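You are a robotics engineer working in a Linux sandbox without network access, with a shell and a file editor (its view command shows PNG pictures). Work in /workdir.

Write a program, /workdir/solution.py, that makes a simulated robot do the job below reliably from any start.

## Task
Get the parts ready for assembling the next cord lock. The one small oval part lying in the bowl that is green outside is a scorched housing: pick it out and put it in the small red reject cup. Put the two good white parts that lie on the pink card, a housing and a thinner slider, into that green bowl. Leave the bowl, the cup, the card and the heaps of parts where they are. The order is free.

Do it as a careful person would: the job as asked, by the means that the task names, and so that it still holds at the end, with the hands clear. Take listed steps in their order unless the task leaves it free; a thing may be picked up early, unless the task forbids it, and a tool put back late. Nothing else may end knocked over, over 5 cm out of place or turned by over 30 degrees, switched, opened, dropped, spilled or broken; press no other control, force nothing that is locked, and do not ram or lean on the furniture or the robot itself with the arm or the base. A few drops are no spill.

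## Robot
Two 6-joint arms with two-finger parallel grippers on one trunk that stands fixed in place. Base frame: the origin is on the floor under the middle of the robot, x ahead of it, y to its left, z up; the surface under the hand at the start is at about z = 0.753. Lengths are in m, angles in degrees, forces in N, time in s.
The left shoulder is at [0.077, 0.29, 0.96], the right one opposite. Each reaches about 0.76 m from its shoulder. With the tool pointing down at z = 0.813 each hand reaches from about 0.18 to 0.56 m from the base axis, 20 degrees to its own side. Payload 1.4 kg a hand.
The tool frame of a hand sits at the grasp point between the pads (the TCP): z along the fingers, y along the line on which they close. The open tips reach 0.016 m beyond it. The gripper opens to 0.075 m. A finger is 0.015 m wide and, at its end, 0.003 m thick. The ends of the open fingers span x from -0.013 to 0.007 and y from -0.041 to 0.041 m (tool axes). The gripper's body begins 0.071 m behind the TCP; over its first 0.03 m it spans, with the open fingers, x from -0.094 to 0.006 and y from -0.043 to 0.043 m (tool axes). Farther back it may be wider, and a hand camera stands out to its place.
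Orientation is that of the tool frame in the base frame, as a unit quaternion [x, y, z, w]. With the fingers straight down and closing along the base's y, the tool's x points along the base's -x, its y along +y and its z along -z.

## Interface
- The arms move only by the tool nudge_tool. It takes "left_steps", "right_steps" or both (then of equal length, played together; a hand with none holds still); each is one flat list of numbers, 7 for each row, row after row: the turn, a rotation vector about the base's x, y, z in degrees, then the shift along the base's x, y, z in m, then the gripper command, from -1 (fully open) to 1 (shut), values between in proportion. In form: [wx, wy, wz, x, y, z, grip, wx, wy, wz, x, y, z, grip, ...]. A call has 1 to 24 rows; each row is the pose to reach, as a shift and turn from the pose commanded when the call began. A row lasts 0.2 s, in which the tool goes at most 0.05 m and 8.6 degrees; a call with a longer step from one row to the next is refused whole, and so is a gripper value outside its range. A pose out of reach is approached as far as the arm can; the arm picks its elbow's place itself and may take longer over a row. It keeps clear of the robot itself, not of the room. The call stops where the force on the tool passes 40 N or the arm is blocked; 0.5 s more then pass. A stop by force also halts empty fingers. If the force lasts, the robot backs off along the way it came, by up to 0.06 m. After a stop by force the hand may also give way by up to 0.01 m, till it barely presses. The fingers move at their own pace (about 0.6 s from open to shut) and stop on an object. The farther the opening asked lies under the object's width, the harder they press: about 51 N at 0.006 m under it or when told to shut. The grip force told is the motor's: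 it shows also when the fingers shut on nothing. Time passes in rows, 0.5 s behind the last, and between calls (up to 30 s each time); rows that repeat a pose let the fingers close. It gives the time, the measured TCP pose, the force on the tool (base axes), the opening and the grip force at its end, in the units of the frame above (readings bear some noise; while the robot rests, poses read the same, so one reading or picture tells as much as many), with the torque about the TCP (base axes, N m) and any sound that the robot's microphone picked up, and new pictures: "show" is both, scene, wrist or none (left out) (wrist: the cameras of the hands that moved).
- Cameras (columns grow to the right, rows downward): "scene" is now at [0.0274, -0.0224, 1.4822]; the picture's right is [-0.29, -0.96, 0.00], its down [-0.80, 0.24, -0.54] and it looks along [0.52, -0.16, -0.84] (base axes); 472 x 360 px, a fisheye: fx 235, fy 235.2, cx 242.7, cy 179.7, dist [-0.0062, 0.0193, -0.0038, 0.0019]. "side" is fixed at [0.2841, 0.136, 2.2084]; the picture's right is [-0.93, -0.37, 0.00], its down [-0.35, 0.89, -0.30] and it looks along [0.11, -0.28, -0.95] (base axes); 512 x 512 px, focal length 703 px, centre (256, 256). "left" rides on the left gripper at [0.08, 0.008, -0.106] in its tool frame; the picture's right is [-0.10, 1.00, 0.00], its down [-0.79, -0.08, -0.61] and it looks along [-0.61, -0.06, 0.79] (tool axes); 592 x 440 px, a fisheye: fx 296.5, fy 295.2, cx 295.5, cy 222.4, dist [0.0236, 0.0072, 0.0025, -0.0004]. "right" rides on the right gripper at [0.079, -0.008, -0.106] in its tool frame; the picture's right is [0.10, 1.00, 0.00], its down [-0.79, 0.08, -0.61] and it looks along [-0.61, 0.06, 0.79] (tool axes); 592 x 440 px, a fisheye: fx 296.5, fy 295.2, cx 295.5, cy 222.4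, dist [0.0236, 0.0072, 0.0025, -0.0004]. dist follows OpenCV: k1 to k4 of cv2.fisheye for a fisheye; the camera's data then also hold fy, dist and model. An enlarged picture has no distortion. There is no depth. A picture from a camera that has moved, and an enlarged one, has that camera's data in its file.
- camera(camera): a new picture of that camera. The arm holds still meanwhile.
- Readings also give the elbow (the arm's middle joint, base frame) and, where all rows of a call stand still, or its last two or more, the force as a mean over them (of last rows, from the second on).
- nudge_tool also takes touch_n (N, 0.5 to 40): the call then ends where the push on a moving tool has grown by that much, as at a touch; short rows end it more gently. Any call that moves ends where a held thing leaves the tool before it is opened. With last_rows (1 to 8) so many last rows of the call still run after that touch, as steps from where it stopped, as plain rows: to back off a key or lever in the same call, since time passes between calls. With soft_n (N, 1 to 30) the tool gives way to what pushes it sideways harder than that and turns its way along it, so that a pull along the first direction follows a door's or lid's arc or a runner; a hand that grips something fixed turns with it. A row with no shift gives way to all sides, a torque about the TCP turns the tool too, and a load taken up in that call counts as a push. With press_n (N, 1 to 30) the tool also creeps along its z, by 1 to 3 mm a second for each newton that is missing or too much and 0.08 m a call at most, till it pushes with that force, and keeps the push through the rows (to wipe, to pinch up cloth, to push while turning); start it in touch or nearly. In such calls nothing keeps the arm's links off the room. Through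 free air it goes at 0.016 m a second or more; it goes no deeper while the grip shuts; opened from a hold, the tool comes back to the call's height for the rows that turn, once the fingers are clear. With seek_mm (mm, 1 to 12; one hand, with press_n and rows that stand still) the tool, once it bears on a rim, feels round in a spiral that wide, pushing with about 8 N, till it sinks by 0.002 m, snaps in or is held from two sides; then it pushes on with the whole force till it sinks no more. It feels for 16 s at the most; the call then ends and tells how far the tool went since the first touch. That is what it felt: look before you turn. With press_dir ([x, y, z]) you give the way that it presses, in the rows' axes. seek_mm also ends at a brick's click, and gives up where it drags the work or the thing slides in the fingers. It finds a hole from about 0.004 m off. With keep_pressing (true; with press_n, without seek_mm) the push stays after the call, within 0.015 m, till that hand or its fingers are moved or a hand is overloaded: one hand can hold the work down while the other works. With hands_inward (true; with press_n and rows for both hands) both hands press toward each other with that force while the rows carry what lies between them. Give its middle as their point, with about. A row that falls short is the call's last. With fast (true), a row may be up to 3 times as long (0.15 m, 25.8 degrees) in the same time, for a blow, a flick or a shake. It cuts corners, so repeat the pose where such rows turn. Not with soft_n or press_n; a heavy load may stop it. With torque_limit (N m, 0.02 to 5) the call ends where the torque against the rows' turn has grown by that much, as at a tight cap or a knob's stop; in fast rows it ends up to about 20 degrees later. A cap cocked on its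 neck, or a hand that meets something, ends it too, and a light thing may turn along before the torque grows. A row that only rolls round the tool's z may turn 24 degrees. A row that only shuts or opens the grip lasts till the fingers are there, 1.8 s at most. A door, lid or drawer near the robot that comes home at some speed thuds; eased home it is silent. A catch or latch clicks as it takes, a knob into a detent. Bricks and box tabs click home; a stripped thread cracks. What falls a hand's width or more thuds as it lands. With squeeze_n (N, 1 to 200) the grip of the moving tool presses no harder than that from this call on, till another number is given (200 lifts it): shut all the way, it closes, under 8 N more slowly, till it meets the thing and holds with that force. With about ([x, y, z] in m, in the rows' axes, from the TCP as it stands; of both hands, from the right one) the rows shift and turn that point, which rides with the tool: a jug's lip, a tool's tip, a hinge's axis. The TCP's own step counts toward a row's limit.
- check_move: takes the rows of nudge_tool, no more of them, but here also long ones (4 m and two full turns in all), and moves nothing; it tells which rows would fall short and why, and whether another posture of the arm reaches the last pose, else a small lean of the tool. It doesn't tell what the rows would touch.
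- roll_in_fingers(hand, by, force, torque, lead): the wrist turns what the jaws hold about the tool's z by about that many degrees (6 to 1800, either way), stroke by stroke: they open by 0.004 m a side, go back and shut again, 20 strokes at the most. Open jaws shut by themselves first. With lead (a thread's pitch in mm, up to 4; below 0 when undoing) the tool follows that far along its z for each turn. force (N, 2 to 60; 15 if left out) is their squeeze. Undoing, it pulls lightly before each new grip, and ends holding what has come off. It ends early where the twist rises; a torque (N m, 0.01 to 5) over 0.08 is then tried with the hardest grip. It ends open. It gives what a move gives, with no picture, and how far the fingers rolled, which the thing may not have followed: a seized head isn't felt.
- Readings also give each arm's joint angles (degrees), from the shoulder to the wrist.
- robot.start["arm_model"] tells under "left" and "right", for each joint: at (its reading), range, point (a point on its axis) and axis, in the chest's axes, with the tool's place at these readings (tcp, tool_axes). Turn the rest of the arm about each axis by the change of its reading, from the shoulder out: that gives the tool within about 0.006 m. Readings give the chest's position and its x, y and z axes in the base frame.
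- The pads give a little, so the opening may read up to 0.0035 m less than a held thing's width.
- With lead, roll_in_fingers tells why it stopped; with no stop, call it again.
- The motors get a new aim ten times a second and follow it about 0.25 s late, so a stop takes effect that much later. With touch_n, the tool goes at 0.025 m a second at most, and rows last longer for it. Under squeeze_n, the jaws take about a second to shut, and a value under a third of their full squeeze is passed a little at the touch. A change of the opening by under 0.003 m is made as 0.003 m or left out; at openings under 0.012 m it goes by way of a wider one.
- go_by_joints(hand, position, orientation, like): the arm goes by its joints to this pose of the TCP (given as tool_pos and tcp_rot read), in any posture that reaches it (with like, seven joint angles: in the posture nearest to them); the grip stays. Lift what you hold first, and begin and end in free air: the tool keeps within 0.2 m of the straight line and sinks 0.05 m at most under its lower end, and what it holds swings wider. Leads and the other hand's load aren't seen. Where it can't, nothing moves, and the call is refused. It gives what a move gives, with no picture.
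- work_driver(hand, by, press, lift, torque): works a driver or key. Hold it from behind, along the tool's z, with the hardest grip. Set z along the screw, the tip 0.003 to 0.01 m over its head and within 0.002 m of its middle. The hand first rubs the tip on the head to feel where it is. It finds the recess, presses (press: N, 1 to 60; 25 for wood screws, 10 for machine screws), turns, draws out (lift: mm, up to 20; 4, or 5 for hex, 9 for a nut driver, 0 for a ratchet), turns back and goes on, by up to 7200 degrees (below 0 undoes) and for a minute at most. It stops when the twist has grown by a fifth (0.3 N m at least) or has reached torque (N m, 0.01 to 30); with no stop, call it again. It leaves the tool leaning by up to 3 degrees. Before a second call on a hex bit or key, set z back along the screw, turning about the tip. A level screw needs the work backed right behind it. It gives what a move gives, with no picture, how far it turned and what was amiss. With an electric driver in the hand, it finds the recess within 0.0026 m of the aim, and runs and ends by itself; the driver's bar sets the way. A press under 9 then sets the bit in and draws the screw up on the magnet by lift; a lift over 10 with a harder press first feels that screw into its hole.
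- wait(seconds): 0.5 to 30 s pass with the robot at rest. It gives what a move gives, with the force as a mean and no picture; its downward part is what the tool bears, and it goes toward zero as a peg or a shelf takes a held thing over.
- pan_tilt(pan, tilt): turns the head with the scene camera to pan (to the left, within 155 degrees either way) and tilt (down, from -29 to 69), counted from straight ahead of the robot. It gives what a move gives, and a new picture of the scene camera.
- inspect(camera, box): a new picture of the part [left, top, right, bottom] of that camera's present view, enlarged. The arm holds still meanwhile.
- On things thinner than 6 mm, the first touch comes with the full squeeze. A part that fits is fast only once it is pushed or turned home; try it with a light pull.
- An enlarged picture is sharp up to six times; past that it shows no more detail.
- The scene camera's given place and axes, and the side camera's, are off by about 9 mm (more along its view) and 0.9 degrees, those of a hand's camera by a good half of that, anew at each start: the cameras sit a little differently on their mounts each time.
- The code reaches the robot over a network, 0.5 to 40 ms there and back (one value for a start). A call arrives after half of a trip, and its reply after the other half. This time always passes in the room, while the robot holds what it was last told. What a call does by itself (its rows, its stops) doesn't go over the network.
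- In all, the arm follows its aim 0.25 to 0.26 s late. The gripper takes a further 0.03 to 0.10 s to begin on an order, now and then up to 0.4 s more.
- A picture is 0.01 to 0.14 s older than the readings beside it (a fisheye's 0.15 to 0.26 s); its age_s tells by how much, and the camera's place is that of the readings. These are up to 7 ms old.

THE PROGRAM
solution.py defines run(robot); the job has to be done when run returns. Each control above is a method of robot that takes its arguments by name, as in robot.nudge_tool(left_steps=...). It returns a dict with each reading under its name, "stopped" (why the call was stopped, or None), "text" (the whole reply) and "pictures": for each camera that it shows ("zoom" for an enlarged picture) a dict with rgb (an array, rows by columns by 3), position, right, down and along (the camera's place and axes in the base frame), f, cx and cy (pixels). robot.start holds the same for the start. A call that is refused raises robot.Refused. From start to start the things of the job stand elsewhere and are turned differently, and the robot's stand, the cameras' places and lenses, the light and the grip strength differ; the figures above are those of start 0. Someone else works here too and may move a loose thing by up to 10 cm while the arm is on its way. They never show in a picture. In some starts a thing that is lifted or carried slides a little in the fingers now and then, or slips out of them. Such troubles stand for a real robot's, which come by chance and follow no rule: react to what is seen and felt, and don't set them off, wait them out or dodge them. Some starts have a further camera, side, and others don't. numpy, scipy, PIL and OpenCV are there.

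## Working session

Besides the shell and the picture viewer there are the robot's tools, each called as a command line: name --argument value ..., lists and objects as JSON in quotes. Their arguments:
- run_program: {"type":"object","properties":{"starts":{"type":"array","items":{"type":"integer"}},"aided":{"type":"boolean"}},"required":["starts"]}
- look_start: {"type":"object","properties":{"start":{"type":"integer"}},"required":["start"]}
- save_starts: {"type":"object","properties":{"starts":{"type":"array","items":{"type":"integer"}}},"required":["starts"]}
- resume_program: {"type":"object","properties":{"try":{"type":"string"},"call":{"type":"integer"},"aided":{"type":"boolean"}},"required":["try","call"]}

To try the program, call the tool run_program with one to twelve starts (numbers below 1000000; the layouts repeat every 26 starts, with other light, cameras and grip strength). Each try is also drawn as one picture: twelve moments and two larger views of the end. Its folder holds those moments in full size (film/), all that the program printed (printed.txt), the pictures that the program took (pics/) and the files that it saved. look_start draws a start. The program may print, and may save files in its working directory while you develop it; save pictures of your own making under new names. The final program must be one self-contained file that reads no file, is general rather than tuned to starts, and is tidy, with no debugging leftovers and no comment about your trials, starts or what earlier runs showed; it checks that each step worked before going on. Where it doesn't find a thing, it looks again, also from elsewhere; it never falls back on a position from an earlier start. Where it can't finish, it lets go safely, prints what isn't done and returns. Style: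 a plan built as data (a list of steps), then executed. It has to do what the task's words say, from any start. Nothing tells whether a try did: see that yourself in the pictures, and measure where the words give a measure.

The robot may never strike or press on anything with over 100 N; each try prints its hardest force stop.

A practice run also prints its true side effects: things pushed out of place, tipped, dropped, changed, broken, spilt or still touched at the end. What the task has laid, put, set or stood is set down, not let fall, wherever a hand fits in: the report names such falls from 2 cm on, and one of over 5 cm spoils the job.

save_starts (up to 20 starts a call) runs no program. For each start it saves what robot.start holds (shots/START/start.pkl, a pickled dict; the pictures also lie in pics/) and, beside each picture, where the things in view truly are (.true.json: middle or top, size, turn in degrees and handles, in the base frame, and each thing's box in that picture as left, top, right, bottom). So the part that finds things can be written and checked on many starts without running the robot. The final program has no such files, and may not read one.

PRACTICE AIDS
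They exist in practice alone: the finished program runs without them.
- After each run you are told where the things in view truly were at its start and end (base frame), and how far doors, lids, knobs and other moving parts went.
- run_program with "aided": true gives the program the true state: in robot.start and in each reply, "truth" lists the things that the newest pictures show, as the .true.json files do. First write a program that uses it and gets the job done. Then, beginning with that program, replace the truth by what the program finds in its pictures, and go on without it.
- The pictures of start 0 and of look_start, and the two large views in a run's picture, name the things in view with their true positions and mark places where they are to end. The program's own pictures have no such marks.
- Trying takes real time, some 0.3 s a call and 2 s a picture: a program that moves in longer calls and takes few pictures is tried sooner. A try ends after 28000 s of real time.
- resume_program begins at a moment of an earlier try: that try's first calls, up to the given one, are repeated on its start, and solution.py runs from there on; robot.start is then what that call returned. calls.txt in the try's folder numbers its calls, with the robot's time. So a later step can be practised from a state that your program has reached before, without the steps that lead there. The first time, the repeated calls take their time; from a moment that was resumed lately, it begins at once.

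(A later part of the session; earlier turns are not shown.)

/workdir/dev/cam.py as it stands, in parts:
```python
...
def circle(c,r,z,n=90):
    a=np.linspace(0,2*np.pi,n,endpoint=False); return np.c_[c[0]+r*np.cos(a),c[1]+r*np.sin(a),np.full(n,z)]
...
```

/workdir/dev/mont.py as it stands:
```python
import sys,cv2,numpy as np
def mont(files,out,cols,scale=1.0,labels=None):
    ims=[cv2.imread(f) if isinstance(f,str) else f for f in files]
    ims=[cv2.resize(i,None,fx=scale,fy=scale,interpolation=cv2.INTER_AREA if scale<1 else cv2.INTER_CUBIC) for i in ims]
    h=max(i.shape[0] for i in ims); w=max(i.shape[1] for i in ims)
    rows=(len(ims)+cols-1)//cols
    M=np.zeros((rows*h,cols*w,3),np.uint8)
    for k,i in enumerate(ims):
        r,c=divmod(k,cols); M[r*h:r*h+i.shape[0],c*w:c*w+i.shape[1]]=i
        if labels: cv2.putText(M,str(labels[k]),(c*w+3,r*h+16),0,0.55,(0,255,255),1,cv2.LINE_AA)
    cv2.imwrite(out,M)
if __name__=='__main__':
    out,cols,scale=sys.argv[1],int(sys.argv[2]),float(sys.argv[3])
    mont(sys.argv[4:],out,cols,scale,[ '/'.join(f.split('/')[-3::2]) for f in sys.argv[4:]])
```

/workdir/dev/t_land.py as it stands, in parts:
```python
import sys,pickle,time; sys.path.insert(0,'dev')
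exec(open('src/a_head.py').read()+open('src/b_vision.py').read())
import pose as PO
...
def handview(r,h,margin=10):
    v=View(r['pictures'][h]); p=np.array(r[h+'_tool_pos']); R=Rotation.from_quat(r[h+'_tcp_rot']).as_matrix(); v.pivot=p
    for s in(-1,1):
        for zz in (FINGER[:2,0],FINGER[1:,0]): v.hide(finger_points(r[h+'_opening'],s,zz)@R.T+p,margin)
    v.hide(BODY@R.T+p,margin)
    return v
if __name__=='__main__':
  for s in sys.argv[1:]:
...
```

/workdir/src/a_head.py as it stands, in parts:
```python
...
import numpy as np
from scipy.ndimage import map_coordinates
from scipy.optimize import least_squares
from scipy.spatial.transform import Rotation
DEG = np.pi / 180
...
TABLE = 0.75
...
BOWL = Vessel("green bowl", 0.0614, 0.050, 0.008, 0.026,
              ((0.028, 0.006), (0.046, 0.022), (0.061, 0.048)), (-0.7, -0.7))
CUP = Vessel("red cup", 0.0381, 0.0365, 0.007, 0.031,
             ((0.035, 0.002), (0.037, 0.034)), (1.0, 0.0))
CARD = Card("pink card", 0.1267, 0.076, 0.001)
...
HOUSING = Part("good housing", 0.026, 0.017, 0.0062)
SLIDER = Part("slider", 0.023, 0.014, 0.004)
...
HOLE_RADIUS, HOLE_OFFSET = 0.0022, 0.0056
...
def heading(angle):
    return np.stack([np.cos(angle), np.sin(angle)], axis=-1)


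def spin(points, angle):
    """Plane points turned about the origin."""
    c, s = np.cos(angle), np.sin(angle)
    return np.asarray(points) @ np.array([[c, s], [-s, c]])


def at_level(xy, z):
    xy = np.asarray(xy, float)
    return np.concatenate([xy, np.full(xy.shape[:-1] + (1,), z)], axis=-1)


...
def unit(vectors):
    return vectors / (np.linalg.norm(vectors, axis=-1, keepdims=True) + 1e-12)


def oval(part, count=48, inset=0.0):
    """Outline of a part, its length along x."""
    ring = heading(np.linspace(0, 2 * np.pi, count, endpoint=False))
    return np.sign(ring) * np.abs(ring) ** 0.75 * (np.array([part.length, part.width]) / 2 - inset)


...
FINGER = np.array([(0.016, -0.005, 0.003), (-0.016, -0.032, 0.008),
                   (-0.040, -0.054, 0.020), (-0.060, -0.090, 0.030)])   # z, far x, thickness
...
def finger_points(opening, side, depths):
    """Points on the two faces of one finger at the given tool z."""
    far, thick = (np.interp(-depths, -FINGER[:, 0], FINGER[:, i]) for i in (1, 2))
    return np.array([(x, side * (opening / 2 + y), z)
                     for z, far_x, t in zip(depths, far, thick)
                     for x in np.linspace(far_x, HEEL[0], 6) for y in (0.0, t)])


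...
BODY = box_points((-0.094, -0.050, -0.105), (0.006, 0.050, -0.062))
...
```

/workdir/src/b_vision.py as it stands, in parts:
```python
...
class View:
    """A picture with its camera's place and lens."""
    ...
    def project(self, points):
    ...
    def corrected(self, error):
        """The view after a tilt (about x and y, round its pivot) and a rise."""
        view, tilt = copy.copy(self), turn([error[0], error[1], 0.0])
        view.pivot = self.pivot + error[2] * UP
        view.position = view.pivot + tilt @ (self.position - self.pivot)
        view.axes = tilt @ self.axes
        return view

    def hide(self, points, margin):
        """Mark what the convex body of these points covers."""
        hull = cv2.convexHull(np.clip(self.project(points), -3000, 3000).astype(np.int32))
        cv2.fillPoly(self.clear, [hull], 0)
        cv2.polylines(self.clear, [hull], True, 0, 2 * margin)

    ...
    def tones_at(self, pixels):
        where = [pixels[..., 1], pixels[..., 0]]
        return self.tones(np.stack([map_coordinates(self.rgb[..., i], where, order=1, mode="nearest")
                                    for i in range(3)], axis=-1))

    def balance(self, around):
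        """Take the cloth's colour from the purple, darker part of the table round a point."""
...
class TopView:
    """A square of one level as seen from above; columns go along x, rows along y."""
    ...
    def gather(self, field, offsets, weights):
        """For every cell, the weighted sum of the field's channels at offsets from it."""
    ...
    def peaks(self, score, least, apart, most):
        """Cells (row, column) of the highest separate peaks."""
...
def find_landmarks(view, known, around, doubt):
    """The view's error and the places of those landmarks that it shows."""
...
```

View /workdir/start0/pics/000_scene.png

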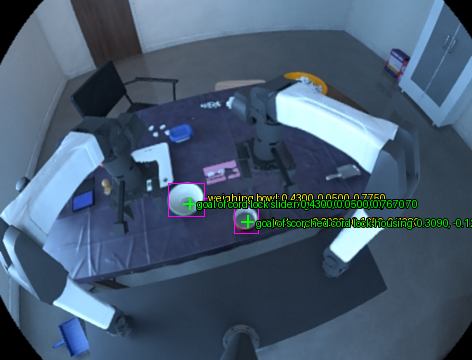

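```bash
cd /workdir && cat dev/e3.py; python - <<'E'
import pickle
for d in ['003_start0','005_start0']:
    L=pickle.load(open(f'runs/{d}/log.pkl','rb'))
    for i,(n,k,r,c) in enumerate(L):
        print(d,i,n,list(r.get('pictures',{})),r.get('right_tool_pos'),r.get('left_tool_pos'),k.get('box'))
E
```

```text
def run(robot):
    try: go(robot)
    finally: save()
def go(robot):
    r=Rob(robot); T=robot.start['truth']
    bowl=np.array(find(T,'weighing bowl')['centre']); cup=np.array(find(T,'reject cup')['centre']); sl=np.array(find(T,'cord lock slider')['centre'])
    r.move('left',[0.25,0.42,1.03],op=0.035,step=0.045); r.move('right',[0.25,-0.42,1.03],op=0.035,step=0.045)
    r.call('pan_tilt',pan=0,tilt=62)
    r.call('inspect','survey',camera='scene',box=[136,100,346,260])
    for h in ('right','left'):
        a=Arm(robot.start,h); sh=a.pt[0]
        sg=1 if h=='right' else -1
        q=a.at
        for name,p,dz,opts in [('card',sl+[0,0.02,0],0.12,[(0,5),(0,20),(-25,5),(35,5),(60,5)]),('card',sl+[0,0.02,0],0.06,[(0,5),(0,15)]),('bowl',bowl,0.10,[(0,5),(45,5),(-30,5)]),('bowl',bowl,0.06,[(0,5)]),('cup',cup,0.10,[(0,5),(-40,10),(40,10)])]:
            for dy,extra in opts:
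                t=p+[0,0,dz]; az=np.degrees(np.arctan2(*(t-sh)[1::-1]))
                yaw=az+sg*dy
                for lean in range(0,41,5):
                    if a.ik(t,grip_rot(yaw,lean),q) is not None: break
                else: continue
                if lean+extra>42: continue
                R=grip_rot(yaw,lean+extra)
                if np.linalg.norm(r.cmd[h][0][:2]-t[:2])>0.03 and r.cmd[h][0][2]<0.87: r.move(h,r.cmd[h][0]-[0.01,0,-0.05])
                r.move(h,t,R,hold=2,show='wrist',tag=name,step=0.04)
        r.move(h,r.cmd[h][0]+[0,0,0.06])
        r.move(h,[0.25,-sg*0.42,1.03],grip_rot(0,0),step=0.045)
003_start0 0 start ['scene', 'right', 'left', 'side'] [0.2856, -0.1718, 0.9942] [0.3052, 0.1362, 0.9943] None
003_start0 1 nudge_tool: [] [0.2856, -0.1719, 0.9942] [0.2994, 0.3488, 0.9984] None
003_start0 2 nudge_tool:open ['right'] [0.2856, -0.1719, 0.9942] [0.2994, 0.3488, 0.9984] None
003_start0 3 nudge_tool:open ['right'] [0.2857, -0.172, 0.9942] [0.2994, 0.3488, 0.9984] None
003_start0 4 nudge_tool:open ['right'] [0.2857, -0.1721, 0.9942] [0.2994, 0.3488, 0.9984] None
003_start0 5 nudge_tool:open ['right'] [0.2857, -0.1721, 0.9942] [0.2994, 0.3488, 0.9984] None
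003_start0 6 nudge_tool:open ['right'] [0.2857, -0.1721, 0.9942] [0.2994, 0.3488, 0.9984] None
003_start0 7 inspect:tips ['zoom'] None None [246, 150, 346, 250]
003_start0 8 nudge_tool:open ['right'] [0.2857, -0.1721, 0.9942] [0.2994, 0.3488, 0.9984] None
003_start0 9 inspect:tips ['zoom'] None None [216, 140, 376, 260]
003_start0 10 nudge_tool:high ['right'] [0.4668, -0.1015, 0.9029] [0.2994, 0.3488, 0.9984] None
003_start0 11 nudge_tool:mid ['right'] [0.5085, -0.0819, 0.844] [0.2994, 0.3488, 0.9984] None
003_start0 12 inspect:mid ['zoom'] None None [196, 60, 396, 260]
003_start0 13 nudge_tool:low ['right'] [0.5282, -0.0786, 0.8041] [0.2994, 0.3488, 0.9984] None
003_start0 14 inspect:low ['zoom'] None None [196, 80, 396, 280]
003_start0 15 inspect:scene ['zoom'] None None [150, 130, 300, 250]
003_start0 16 camera:side ['side'] None None None
003_start0 17 inspect:side ['zoom'] None None [130, 230, 330, 430]
003_start0 18 nudge_tool:up [] [0.5018, -0.0833, 0.8739] [0.2994, 0.3488, 0.9984] None
003_start0 19 nudge_tool:bowl ['right'] [0.4217, 0.0382, 0.8846] [0.2994, 0.3488, 0.9984] None
003_start0 20 nudge_tool:bowl ['right'] [0.432, 0.0473, 0.8366] [0.2994, 0.3488, 0.9984] None
003_start0 21 inspect:bowl ['zoom'] None None [196, 60, 396, 260]
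003_start0 22 nudge_tool:up [] [0.4195, 0.0364, 0.8718] [0.2994, 0.3488, 0.9984] None
003_start0 23 nudge_tool:cup ['right'] [0.3113, -0.1222, 0.8777] [0.2994, 0.3487, 0.9984] None
003_start0 24 nudge_tool:cup ['right'] [0.3113, -0.1224, 0.8345] [0.2994, 0.3488, 0.9984] None
003_start0 25 inspect:cup ['zoom'] None None [196, 60, 396, 260]
005_start0 0 start ['scene', 'right', 'left', 'side'] [0.2856, -0.1718, 0.9942] [0.3052, 0.1362, 0.9943] None
005_start0 1 nudge_tool: [] [0.2856, -0.1719, 0.9942] [0.2494, 0.418, 1.0293] None
005_start0 2 nudge_tool: [] [0.2506, -0.4224, 1.0308] [0.2495, 0.4177, 1.0293] None
005_start0 3 pan_tilt: ['scene'] [0.2507, -0.4222, 1.0308] [0.2495, 0.4178, 1.0293] None
005_start0 4 inspect:survey ['zoom'] None None [136, 100, 346, 260]
005_start0 5 nudge_tool:card ['right'] [0.5282, -0.0828, 0.8763] [0.2494, 0.4177, 1.0293] None
005_start0 6 nudge_tool:card ['right'] [0.5312, -0.0811, 0.8673] [0.2494, 0.4177, 1.0293] None
005_start0 7 nudge_tool:card ['right'] [0.5309, -0.0804, 0.8768] [0.2494, 0.4177, 1.0293] None
005_start0 8 nudge_tool:card ['right'] [0.5302, -0.0792, 0.8775] [0.2494, 0.4177, 1.0293] None
005_start0 9 nudge_tool:card ['right'] [0.53, -0.0797, 0.878] [0.2494, 0.4177, 1.0293] None
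005_start0 10 nudge_tool:card ['right'] [0.5316, -0.0813, 0.8183] [0.2494, 0.4177, 1.0293] None
005_start0 11 nudge_tool:card ['right'] [0.5312, -0.0815, 0.8078] [0.2494, 0.4177, 1.0293] None
005_start0 12 nudge_tool: [] [0.5185, -0.0829, 0.8529] [0.2494, 0.4177, 1.0293] None
005_start0 13 nudge_tool:bowl ['right'] [0.4294, 0.0492, 0.8792] [0.2494, 0.4177, 1.0293] None
005_start0 14 nudge_tool:bowl ['right'] [0.4313, 0.0497, 0.8794] [0.2494, 0.4177, 1.0293] None
005_start0 15 nudge_tool:bowl ['right'] [0.4294, 0.0498, 0.8746] [0.2494, 0.4177, 1.0293] None
005_start0 16 nudge_tool:bowl ['right'] [0.4308, 0.0507, 0.8397] [0.2494, 0.4177, 1.0293] None
005_start0 17 nudge_tool: [] [0.4211, 0.0461, 0.8748] [0.2494, 0.4177, 1.0293] None
005_start0 18 nudge_tool:cup ['right'] [0.3083, -0.1225, 0.8666] [0.2494, 0.4177, 1.0293] None
005_start0 19 nudge_tool:cup ['right'] [0.3081, -0.124, 0.8656] [0.2494, 0.4177, 1.0293] None
005_start0 20 nudge_tool:cup ['right'] [0.3098, -0.1275, 0.8658] [0.2494, 0.4177, 1.0293] None
005_start0 21 nudge_tool: [] [0.3092, -0.1286, 0.9241] [0.2494, 0.4177, 1.0293] None
005_start0 22 nudge_tool: [] [0.2489, -0.4191, 1.0288] [0.2494, 0.4176, 1.0293] None
005_start0 23 nudge_tool:card ['left'] [0.2489, -0.4191, 1.0288] [0.529, -0.0781, 0.8774] None
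005_start0 24 nudge_tool:card ['left'] [0.2489, -0.419, 1.0288] [0.5319, -0.0791, 0.8778] None
005_start0 25 nudge_tool:card ['left'] [0.2489, -0.419, 1.0288] [0.5289, -0.0814, 0.8162] None
005_start0 26 nudge_tool: [] [0.2489, -0.419, 1.0288] [0.5192, -0.0761, 0.8486] None
005_start0 27 nudge_tool:bowl ['left'] [0.2489, -0.419, 1.0288] [0.4311, 0.0491, 0.8696] None
005_start0 28 nudge_tool:bowl ['left'] [0.2489, -0.419, 1.0288] [0.4311, 0.0524, 0.8695] None
005_start0 29 nudge_tool:bowl ['left'] [0.2489, -0.4191, 1.0288] [0.428, 0.0488, 0.8703] None
005_start0 30 nudge_tool:bowl ['left'] [0.2489, -0.419, 1.0288] [0.4318, 0.0519, 0.8383] None
005_start0 31 nudge_tool: [] [0.2489, -0.419, 1.0288] [0.4205, 0.0535, 0.8771] None
005_start0 32 nudge_tool:cup ['left'] [0.2488, -0.4191, 1.0288] [0.3069, -0.1264, 0.8712] None
005_start0 33 nudge_tool:cup ['left'] [0.2489, -0.419, 1.0288] [0.3078, -0.1262, 0.8716] None
005_start0 34 nudge_tool:cup ['left'] [0.2489, -0.419, 1.0288] [0.309, -0.125, 0.8706] None
005_start0 35 nudge_tool: [] [0.2489, -0.419, 1.0288] [0.3093, -0.1245, 0.9327] None
005_start0 36 nudge_tool: [] [0.2489, -0.419, 1.0288] [0.25, 0.4188, 1.0305] None
```

```bash
cd /workdir && python - <<'E'
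import pickle,sys,cv2,numpy as np
sys.path.insert(0,'dev')
from mont import mont
L=pickle.load(open('runs/005_start5/log.pkl','rb'))
ims=[];lab=[]
for i in (5,8,10,14,16,18):
    ims.append(L[i][2]['pictures']['right']['rgb'][...,::-1].copy()); lab.append(i)
mont(ims,'dev/m1.png',3,1.0,lab)
L=pickle.load(open('runs/003_start0/log.pkl','rb'))
ims=[];lab=[]
for i in (7,9,12,14,21,25):
    ims.append(L[i][2]['pictures']['zoom']['rgb'][...,::-1].copy()); lab.append(i)
mont(ims,'dev/m2.png',3,1.0,lab)
E
```

```text
(no output)
```

View /workdir/dev/m1.png

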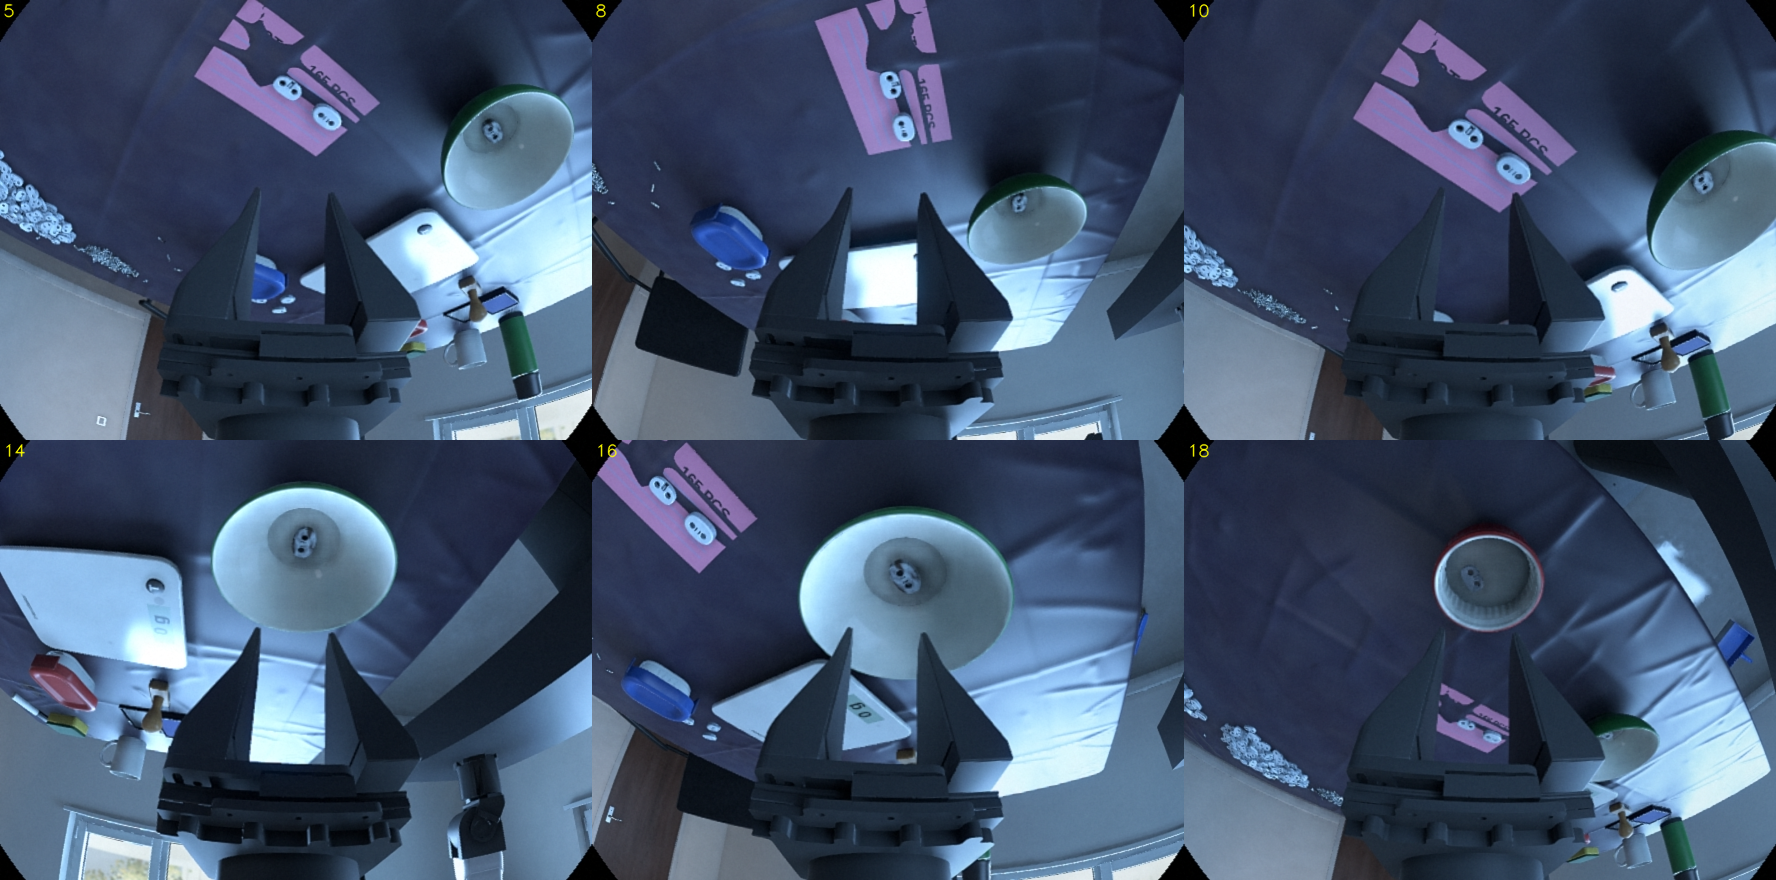

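View /workdir/dev/m2.png

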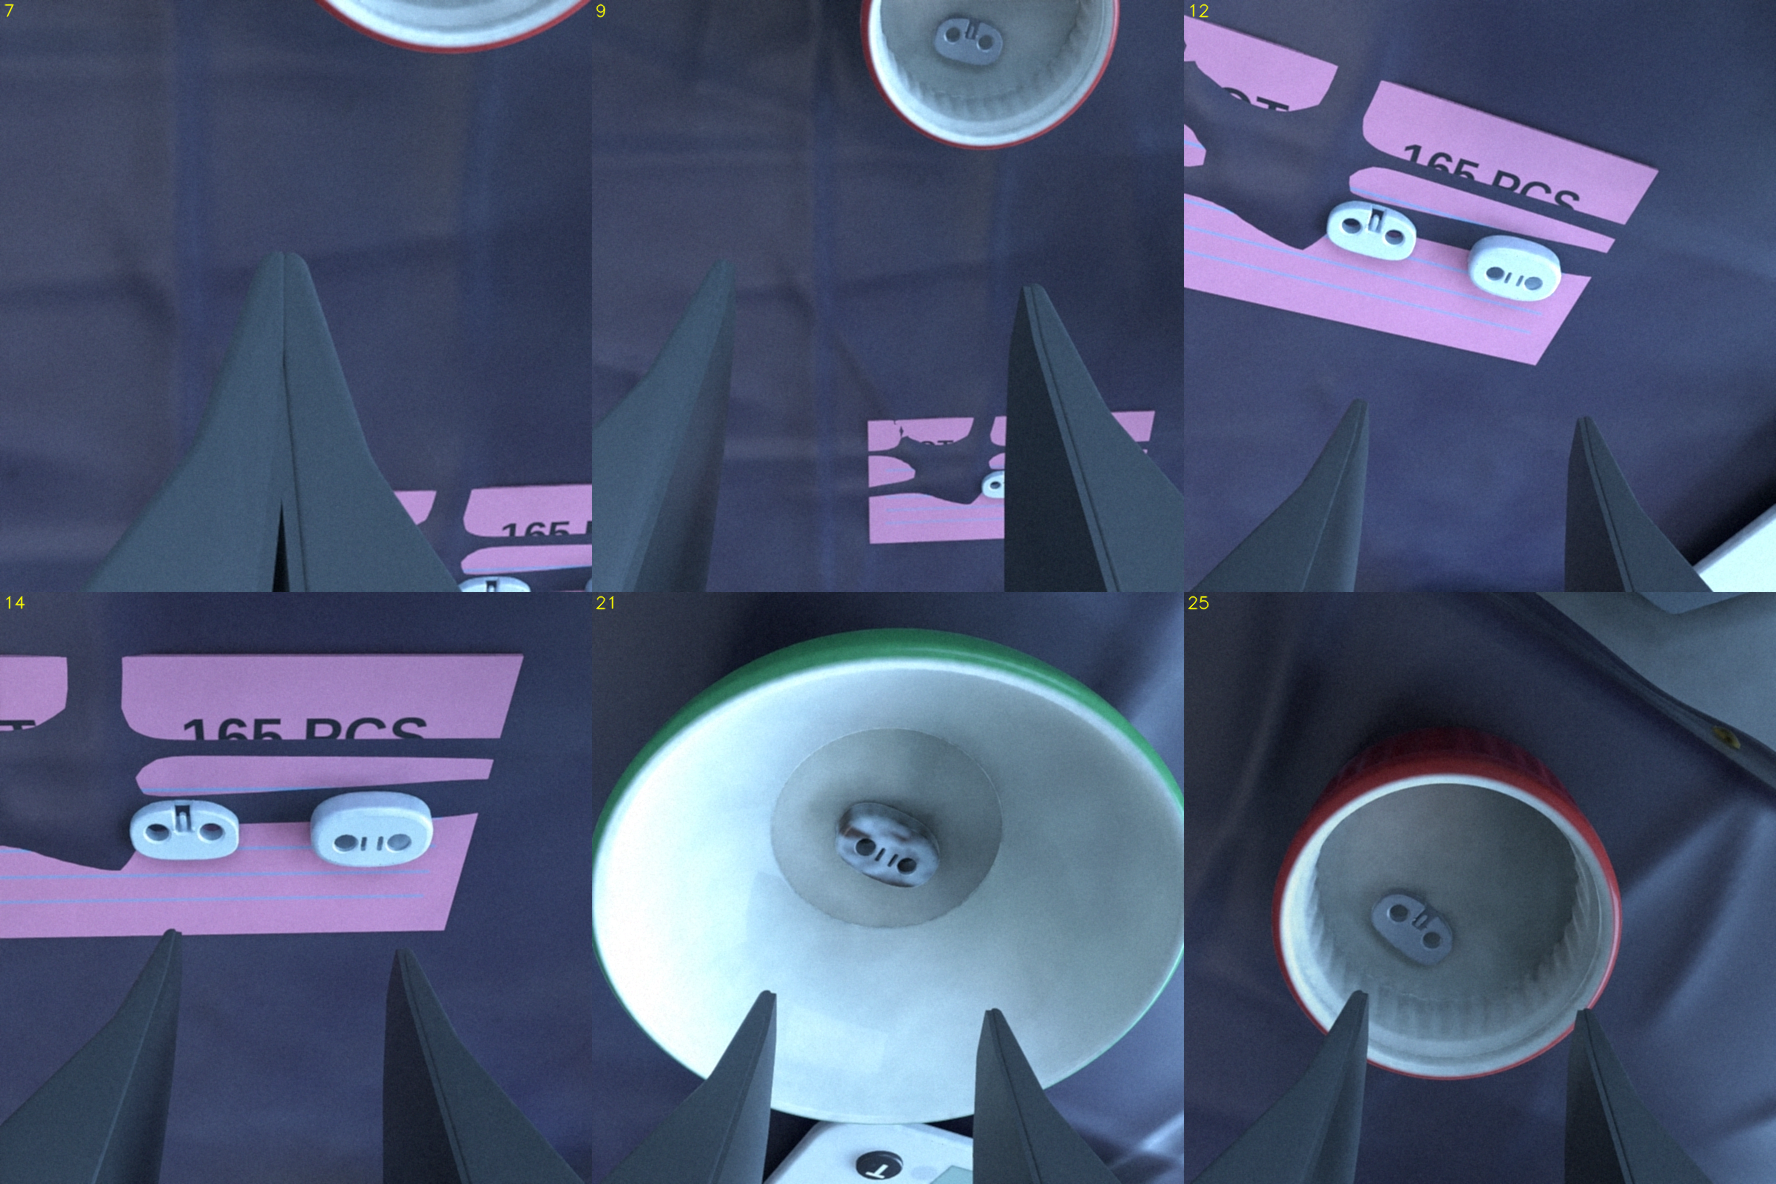

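```bash
cd /workdir && cat > src/c_parts.py <<'E'
# ---------------------------------------------------------------- finding the parts

FACE = 0.005        # height over the ground of the plane in which parts are matched


def edge_field(top, blur):
    """Per cell: direction of the edge (as a doubled angle) and slope of the brightness."""
    slopes = np.stack([top.slopes(top.tones[..., 2], blur), 1.5 * top.slopes(top.tones[..., 0], 1.3 * blur)])
    x, y = slopes[..., 0], slopes[..., 1]
    window = np.ones((2 * int(0.0011 / top.step) + 1,) * 2, np.uint8)
    strongest = cv2.dilate((x * x + y * y).sum(axis=0), window) + 0.03 ** 2
    return np.stack([(x * x - y * y).sum(axis=0) / strongest, (2 * x * y).sum(axis=0) / strongest,
                     x[0] / np.sqrt(strongest), y[0] / np.sqrt(strongest)], axis=-1)


def slant(view, xy, z):
    """How far a point seems to shift in the plane z for each metre that it lies under it."""
    return (view.position[:2] - xy) / (view.position[2] - z)


def part_pattern(part, yaw, shift):
    """Offsets of a part's silhouette and hole rims, and what the edge field should be there."""
    rim = spin(oval(part), yaw)
    normal = unit(np.roll(rim, -1, axis=0) - np.roll(rim, 1, axis=0))[:, ::-1] * [1, -1]
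    heights = np.where(normal @ shift > 0, 0.0008, part.height - 0.0008)
    ring = heading(np.linspace(0, 2 * np.pi, 12, endpoint=False))
    holes = [ring * HOLE_RADIUS + side * HOLE_OFFSET * heading(yaw) + (FACE - part.height) * shift
             for side in (-1, 1)]
    on_rim = np.pad(heading(2 * np.arctan2(normal[:, 1], normal[:, 0])), ((0, 0), (0, 2))) / len(rim)
    on_hole = np.pad(ring, ((0, 0), (2, 0))) / (2 * len(ring))
    return np.vstack([rim + (FACE - heights)[:, None] * shift, *holes]), np.vstack([on_rim, on_hole, on_hole])


def part_guesses(view, around, reach, level, most):
    """Places (x, y, yaw) that look most like an oval with two holes."""
    top = TopView(view, around, reach + 0.02, level + FACE, 0.0006)
    field, shift = edge_field(top, 0.0006), slant(view, around[:2], level + FACE)
    yaws = np.tile(np.arange(0, 180, 15) * DEG, 2)
    scores = np.array([top.gather(field, *part_pattern(part, yaw, shift))
                       for part, yaw in zip(np.repeat([HOUSING, SLIDER], len(yaws) // 2), yaws)])
    best = scores.max(axis=0) * (np.linalg.norm(top.grid - around[:2], axis=-1) < reach)
    return [np.append(top.grid[cell], yaws[scores[:, cell[0], cell[1]].argmax()])
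            for cell in top.peaks(best, 0.4, 0.011, most)]


def fit_part(view, guess, level):
    """The best fitting shape near a guess: the part, its place and how well rim and holes match."""
    top = TopView(view, guess, 0.028, level + FACE, 0.00025)
    fields = [edge_field(top, blur) for blur in (0.0007, 0.0003)]
    shift = slant(view, guess[:2], level + FACE)

    def match(place, part, field):
        offsets, weights = part_pattern(part, place[2], shift)
        cells = ((offsets + place[:2] - top.grid[0, 0]) / top.step).T[::-1]
        sums = [map_coordinates(field[..., i], cells, order=1) @ weights[:, i] for i in range(4)]
        return sums[0] + sums[1], sums[2] + sums[3]

    fits = []
    for part in (HOUSING, SLIDER):
        place = guess
        for field in fields:
            simplex = place + np.vstack([np.zeros(3), np.diag([0.0008, 0.0008, 6 * DEG])])
            place = minimize(lambda values: -sum(match(values, part, field)), place, method="Nelder-Mead",
                             options={"initial_simplex": simplex, "maxfev": 70}).x
        fits.append((part, place, *match(place, part, fields[-1])))
    return max(fits, key=lambda fit: fit[2] + 0.3 * fit[3])


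def face_tones(view, part, place, level):
    """Middle tones of a part's upper face, and how blotchy it is."""
    ring = np.vstack([oval(part, 60, inset) for inset in (0.0018, 0.0026, 0.0034)])
    tones = view.tones_at(view.project(at_level(spin(ring, place[2]) + place[:2], level + part.height)))
    smooth = uniform_filter1d(tones[:, 2], 3)
    return np.median(tones, axis=0), float(np.subtract(*np.percentile(smooth, (90, 10))))
E
sed -i 's/from scipy.ndimage import map_coordinates/from scipy.ndimage import map_coordinates, uniform_filter1d/; s/from scipy.optimize import least_squares/from scipy.optimize import least_squares, minimize/' src/a_head.py
cat > dev/t_part.py <<'E'
import sys,pickle,time; sys.path.insert(0,'dev')
exec(open('src/a_head.py').read()+open('src/b_vision.py').read()+open('src/c_parts.py').read())
np.set_printoptions(precision=2,suppress=True,linewidth=200)
def handview(r,h,margin=10,pic=None):
    v=View(pic or r['pictures'][h]); p=np.array(r[h+'_tool_pos']); R=Rotation.from_quat(r[h+'_tcp_rot']).as_matrix(); v.pivot=p
    for s in(-1,1):
        for zz in (FINGER[:2,0],FINGER[1:,0]): v.hide(finger_points(r[h+'_opening'],s,zz)@R.T+p,margin)
    v.hide(BODY@R.T+p,margin)
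    return v
def report(v,around,reach,level,most=5):
    t=time.time(); G=part_guesses(v,around,reach,level,most); t1=time.time()-t; out=[]
    for g in G:
        part,pl,rim,hole=fit_part(v,g,level); tone,blot=face_tones(v,part,pl,level)
        out.append(f'   {part.name[-7:]} {(pl[:2]-around[:2])*1000} {pl[2]/DEG:.0f} rim {rim:.2f} hole {hole:.2f} tone {tone} blot {blot:.2f}')
    print('  %.2f %.2f'%(t1,time.time()-t)); print('\n'.join(out))
if __name__=='__main__':
    L=pickle.load(open('runs/003_start0/log.pkl','rb')); T=L[0][2]['truth']
    f=lambda n:np.array([t for t in T if t['name']==n][0]['centre'])
    tr={BOWL:f('weighing bowl')[:2],CUP:f('reject cup')[:2],CARD:f('weighing bowl')[:2]+[0.099,-0.1505]}
    for i,th in ((11,CARD),(13,CARD),(20,BOWL),(24,CUP)):
        r=L[i][2]; v=handview(r,'right'); v.balance(v.pivot)
        e,P=find_landmarks(v,{k:np.append(tr[k],1.57) for k in tr},v.pivot,np.array([3*DEG,3*DEG,0.01]))
        z=handview(r,'right',pic=L[i+1][2]['pictures']['zoom']); z.cloth=v.cloth
        for nm,w in (('wide',v),('zoom',z)):
            print(i,th.name,nm); report(w.corrected(e),P[th],0.06 if th is CARD else 0.025,TABLE+(0.001 if th is CARD else th.floor))
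E
python dev/t_part.py
```

```text
11 pink card wide
  0.52 0.83
   housing [-2.87 40.01] 95 rim 0.82 hole 0.76 tone [-0.07 -0.27  1.28] blot 0.09
   slider [0.44 0.29] 94 rim 0.61 hole 0.53 tone [-0.09 -0.23  1.2 ] blot 0.37
   housing [-7.67 48.77] 146 rim 0.16 hole 0.66 tone [-0.03 -0.19  1.06] blot 1.20
   housing [-26.55  46.38] 88 rim 0.14 hole 0.47 tone [ 0.33 -0.05  0.76] blot 0.59
   housing [-31.18  27.52] 92 rim 0.18 hole 0.27 tone [ 0.34 -0.03  0.72] blot 0.77
11 pink card zoom
  0.53 0.92
   housing [-2.97 40.57] 95 rim 0.68 hole 0.76 tone [-0.07 -0.4   1.48] blot 0.03
   housing [-2.65  0.13] 94 rim 0.23 hole 0.81 tone [-0.09 -0.39  1.47] blot 0.44
   slider [-2.75 30.81] 66 rim 0.15 hole 0.50 tone [-0.07 -0.21  1.11] blot 1.49
   housing [-8.26 48.74] 151 rim 0.19 hole 0.47 tone [-0.05 -0.21  1.19] blot 1.16
   housing [-7.16  9.64] 136 rim 0.11 hole 0.49 tone [-0.02 -0.06  1.03] blot 1.36
13 pink card wide
  0.54 0.90
   housing [-2.28 39.95] 93 rim 0.84 hole 0.76 tone [-0.1  -0.25  1.23] blot 0.11
   slider [0.66 0.2 ] 94 rim 0.61 hole 0.39 tone [-0.11 -0.25  1.2 ] blot 0.34
   housing [-7.48 48.91] 146 rim 0.14 hole 0.58 tone [-0.06 -0.17  1.05] blot 1.25
   slider [-1.82 29.88] 64 rim 0.25 hole 0.39 tone [-0.11 -0.16  0.94] blot 1.48
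   housing [-7.07  8.59] 144 rim 0.16 hole 0.50 tone [-0.02 -0.04  0.79] blot 1.28
13 pink card zoom
  0.69 1.04
   housing [-1.82 40.34] 94 rim 0.62 hole 0.71 tone [-0.11 -0.25  1.23] blot 0.04
   housing [-2.28  0.59] 94 rim 0.21 hole 0.78 tone [-0.11 -0.24  1.21] blot 0.32
   slider [-1.7  30.02] 64 rim 0.18 hole 0.51 tone [-0.1  -0.13  0.79] blot 1.59
   housing [-6.94 49.07] 147 rim 0.15 hole 0.44 tone [-0.08 -0.14  0.98] blot 1.25
   slider [ 6.66 35.3 ] 182 rim 0.21 hole 0.47 tone [ 0.02 -0.1   0.82] blot 0.46
20 green bowl wide
  0.14 0.48
   housing [ 0.09 -0.85] 97 rim 0.36 hole 0.68 tone [-0.12 -0.15  0.67] blot 0.43
   slider [-6.49  8.32] 71 rim 0.08 hole 0.49 tone [-0.11 -0.21  0.23] blot 0.63
   slider [5.43 8.55] 25 rim 0.13 hole 0.48 tone [-0.12 -0.18  0.62] blot 0.25
   housing [18.15  5.96] 119 rim 0.11 hole 0.44 tone [-0.09 -0.23  0.78] blot 0.30
   slider [-14.64  18.45] 26 rim 0.12 hole 0.39 tone [-0.1  -0.23  0.33] blot 0.19
20 green bowl zoom
  0.13 0.46
   slider [1.38 0.63] 96 rim 0.32 hole 0.78 tone [-0.13 -0.15  0.81] blot 0.46
   slider [ -0.63 -10.06] 62 rim 0.16 hole 0.58 tone [-0.11 -0.17  0.82] blot 0.42
   slider [-6.6   9.27] 62 rim 0.06 hole 0.43 tone [-0.1  -0.22  0.44] blot 0.62
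   slider [ 5.   10.59] 47 rim 0.13 hole 0.39 tone [-0.09 -0.22  0.77] blot 0.34
   slider [-10.16  -0.59] 88 rim -0.01 hole 0.45 tone [-0.11 -0.22  0.44] blot 0.44
24 red cup wide
  0.16 0.49
   slider [12.82 -2.54] 79 rim 0.33 hole 0.71 tone [-0.11 -0.14  0.56] blot 0.31
   slider [-22.24   4.5 ] 16 rim 0.08 hole 0.48 tone [-0.07 -0.23  0.28] blot 0.84
   housing [-1.94 24.55] 54 rim 0.17 hole 0.32 tone [-0.08 -0.23  0.25] blot 0.31
   housing [13.18  8.12] 80 rim 0.09 hole 0.47 tone [-0.09 -0.21  0.45] blot 0.26
   slider [ 15.27 -12.11] 30 rim 0.02 hole 0.53 tone [-0.07 -0.22  0.54] blot 0.22
24 red cup zoom
  0.13 0.44
   housing [11.35 -2.8 ] 80 rim 0.27 hole 0.79 tone [-0.11 -0.14  0.48] blot 0.45
   housing [  7.62 -13.02] 59 rim 0.11 hole 0.38 tone [-0.07 -0.22  0.62] blot 0.37
   housing [11.7  8.1] 97 rim 0.11 hole 0.45 tone [-0.1  -0.21  0.45] blot 0.20
   slider [  3.21 -24.58] 169 rim 0.33 hole 0.15 tone [-0.04 -0.24  0.71] blot 0.04
   housing [-2.2  23.96] 51 rim 0.10 hole 0.26 tone [-0.09 -0.23  0.22] blot 0.17
```

```bash
cd /workdir && python - <<'E'
import json,glob,numpy as np
for s in (0,11,19):
    seen={}
    for f in glob.glob(f'shots/{s}/pics/*.true.json'):
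        d=json.load(open(f)); d=d if isinstance(d,list) else d.get('things',d)
        for t in d: seen[(t['name'],tuple(np.round(t['centre'],3)))]=t
    print(s)
    for (n,c),t in sorted(seen.items()): print('  ',n,np.round(c,3),np.round(t['size'],3))
E
```

```text
0
   cord lock housing [ 0.53  -0.06   0.754] [0.026 0.017 0.006]
   cord lock housing [ 0.712 -0.606  0.759] [0.026 0.017 0.006]
   cord lock housing [ 0.725 -0.614  0.768] [0.026 0.017 0.006]
   cord lock housing [ 0.742 -0.579  0.765] [0.026 0.017 0.006]
   cord lock housing [ 0.742 -0.557  0.76 ] [0.026 0.017 0.006]
   cord lock housing [ 0.745 -0.606  0.766] [0.026 0.017 0.006]
   cord lock housing [ 0.752 -0.536  0.757] [0.026 0.017 0.006]
   cord lock housing [ 0.759 -0.588  0.769] [0.026 0.017 0.006]
   cord lock housing [ 0.759 -0.532  0.763] [0.026 0.017 0.006]
   cord lock housing [ 0.764 -0.565  0.77 ] [0.026 0.017 0.006]
   cord lock housing [ 0.77  -0.613  0.768] [0.026 0.017 0.006]
   cord lock housing [ 0.783 -0.588  0.767] [0.026 0.017 0.006]
   cord lock slider [ 0.531 -0.1    0.753] [0.023 0.014 0.004]
   reject cup [ 0.309 -0.125  0.768] [0.08  0.078 0.036]
   scorched cord lock housing [0.43  0.05  0.761] [0.026 0.017 0.006]
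   weighing bowl [0.43  0.05  0.775] [0.125 0.123 0.05 ]
11
   cord lock housing [0.63  0.04  0.754] [0.026 0.017 0.006]
   cord lock housing [ 0.812 -0.506  0.759] [0.026 0.017 0.006]
   cord lock housing [ 0.825 -0.514  0.768] [0.026 0.017 0.006]
   cord lock housing [ 0.842 -0.479  0.765] [0.026 0.017 0.006]
   cord lock housing [ 0.845 -0.506  0.766] [0.026 0.017 0.006]
   cord lock housing [ 0.859 -0.488  0.769] [0.026 0.017 0.006]
   cord lock housing [ 0.859 -0.432  0.763] [0.026 0.017 0.006]
   cord lock housing [ 0.864 -0.465  0.77 ] [0.026 0.017 0.006]
   cord lock housing [ 0.87  -0.513  0.768] [0.026 0.017 0.006]
   cord lock housing [ 0.87  -0.477  0.763] [0.026 0.017 0.006]
   cord lock housing [ 0.874 -0.448  0.776] [0.026 0.017 0.006]
   cord lock housing [ 0.883 -0.488  0.767] [0.026 0.017 0.006]
   cord lock slider [0.631 0.    0.753] [0.023 0.014 0.004]
   reject cup [ 0.442 -0.133  0.768] [0.08  0.078 0.036]
   scorched cord lock housing [0.53  0.15  0.761] [0.026 0.017 0.006]
   weighing bowl [0.53  0.15  0.775] [0.125 0.123 0.05 ]
19
   cord lock housing [ 0.074 -0.96   0.766] [0.026 0.017 0.006]
   cord lock housing [ 0.074 -0.932  0.759] [0.026 0.017 0.006]
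   cord lock housing [ 0.098 -0.955  0.766] [0.026 0.017 0.006]
   cord lock housing [ 0.1   -0.942  0.76 ] [0.026 0.017 0.006]
   cord lock housing [ 0.111 -0.978  0.768] [0.026 0.017 0.006]
   cord lock housing [ 0.115 -0.934  0.765] [0.026 0.017 0.006]
   cord lock housing [ 0.12  -0.953  0.769] [0.026 0.017 0.006]
   cord lock housing [ 0.13  -0.918  0.76 ] [0.026 0.017 0.006]
   cord lock housing [ 0.136 -0.953  0.763] [0.026 0.017 0.006]
   cord lock housing [ 0.138 -0.97   0.767] [0.026 0.017 0.006]
   cord lock housing [ 0.14 -0.94  0.77] [0.026 0.017 0.006]
   cord lock housing [ 0.332 -0.417  0.754] [0.026 0.017 0.006]
   cord lock slider [ 0.305 -0.446  0.753] [0.023 0.014 0.004]
   reject cup [ 0.202 -0.214  0.768] [0.08  0.078 0.036]
   scorched cord lock housing [ 0.339 -0.269  0.761] [0.026 0.017 0.006]
   weighing bowl [ 0.339 -0.269  0.775] [0.125 0.123 0.05 ]
```

```bash
cd /workdir && cat > dev/t_ov.py <<'E'
exec(open('dev/t_part.py').read().split("if __name__")[0])
from mont import mont
def tile(v,part,pl,level,draw=True):
    top=TopView(v,pl,0.02,level+FACE,0.0001)
    g=top.tones[...,2]+v.cloth[2]; im=np.stack([np.exp(g+top.tones[...,1]+v.cloth[1]),np.exp(g),np.exp(g+top.tones[...,0]+v.cloth[0])],-1)-4
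    im=np.clip(im*255/max(np.percentile(im,99.5),1),0,255).astype(np.uint8).copy()
    if draw:
        off,w=part_pattern(part,pl[2],slant(v,pl[:2],level+FACE))
        for o in off: cv2.circle(im,tuple(np.round(o/top.step+200).astype(int)),1,(0,0,255),-1)
    for k in range(0,401,50): cv2.line(im,(k,395),(k,400),(0,255,0)); cv2.line(im,(0,k),(5,k),(0,255,0))
    return im
if __name__=='__main__':
    L=pickle.load(open('runs/003_start0/log.pkl','rb')); T=L[0][2]['truth']
    f=lambda n:np.array([t for t in T if t['name']==n][0]['centre'])
    tr={BOWL:f('weighing bowl')[:2],CUP:f('reject cup')[:2],CARD:f('weighing bowl')[:2]+[0.099,-0.1505]}
    ims=[]
    for i,th,items in ((11,CARD,[(HOUSING,(-2.97,40.57),95),(SLIDER,(0.44,0.29),94)]),(13,CARD,[(HOUSING,(-1.82,40.34),94),(SLIDER,(0.66,0.2),94)]),(20,BOWL,[(HOUSING,(0.09,-0.85),97)]),(24,CUP,[(SLIDER,(12.8,-2.5),79)])):
        r=L[i][2]; v=handview(r,'right'); v.balance(v.pivot)
        e,P=find_landmarks(v,{k:np.append(tr[k],1.57) for k in tr},v.pivot,np.array([3*DEG,3*DEG,0.01]))
        z=handview(r,'right',pic=L[i+1][2]['pictures']['zoom']); z.cloth=v.cloth; z=z.corrected(e)
        for part,o,yaw in items:
            pl=np.r_[P[th][:2]+np.array(o)/1000,yaw*DEG]; lev=TABLE+(0.001 if th is CARD else th.floor)
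            ims.append(tile(z,part,pl,lev)); print(slant(z,pl[:2],lev))
    mont(ims,'dev/m1.png',3,1.3)
E
python dev/t_ov.py
```

```text
[-0.75 -0.45]
[-0.77 -0.21]
[-0.9  -0.26]
[-0.92  0.05]
[-0.56 -0.43]
[-0.46 -0.25]
```

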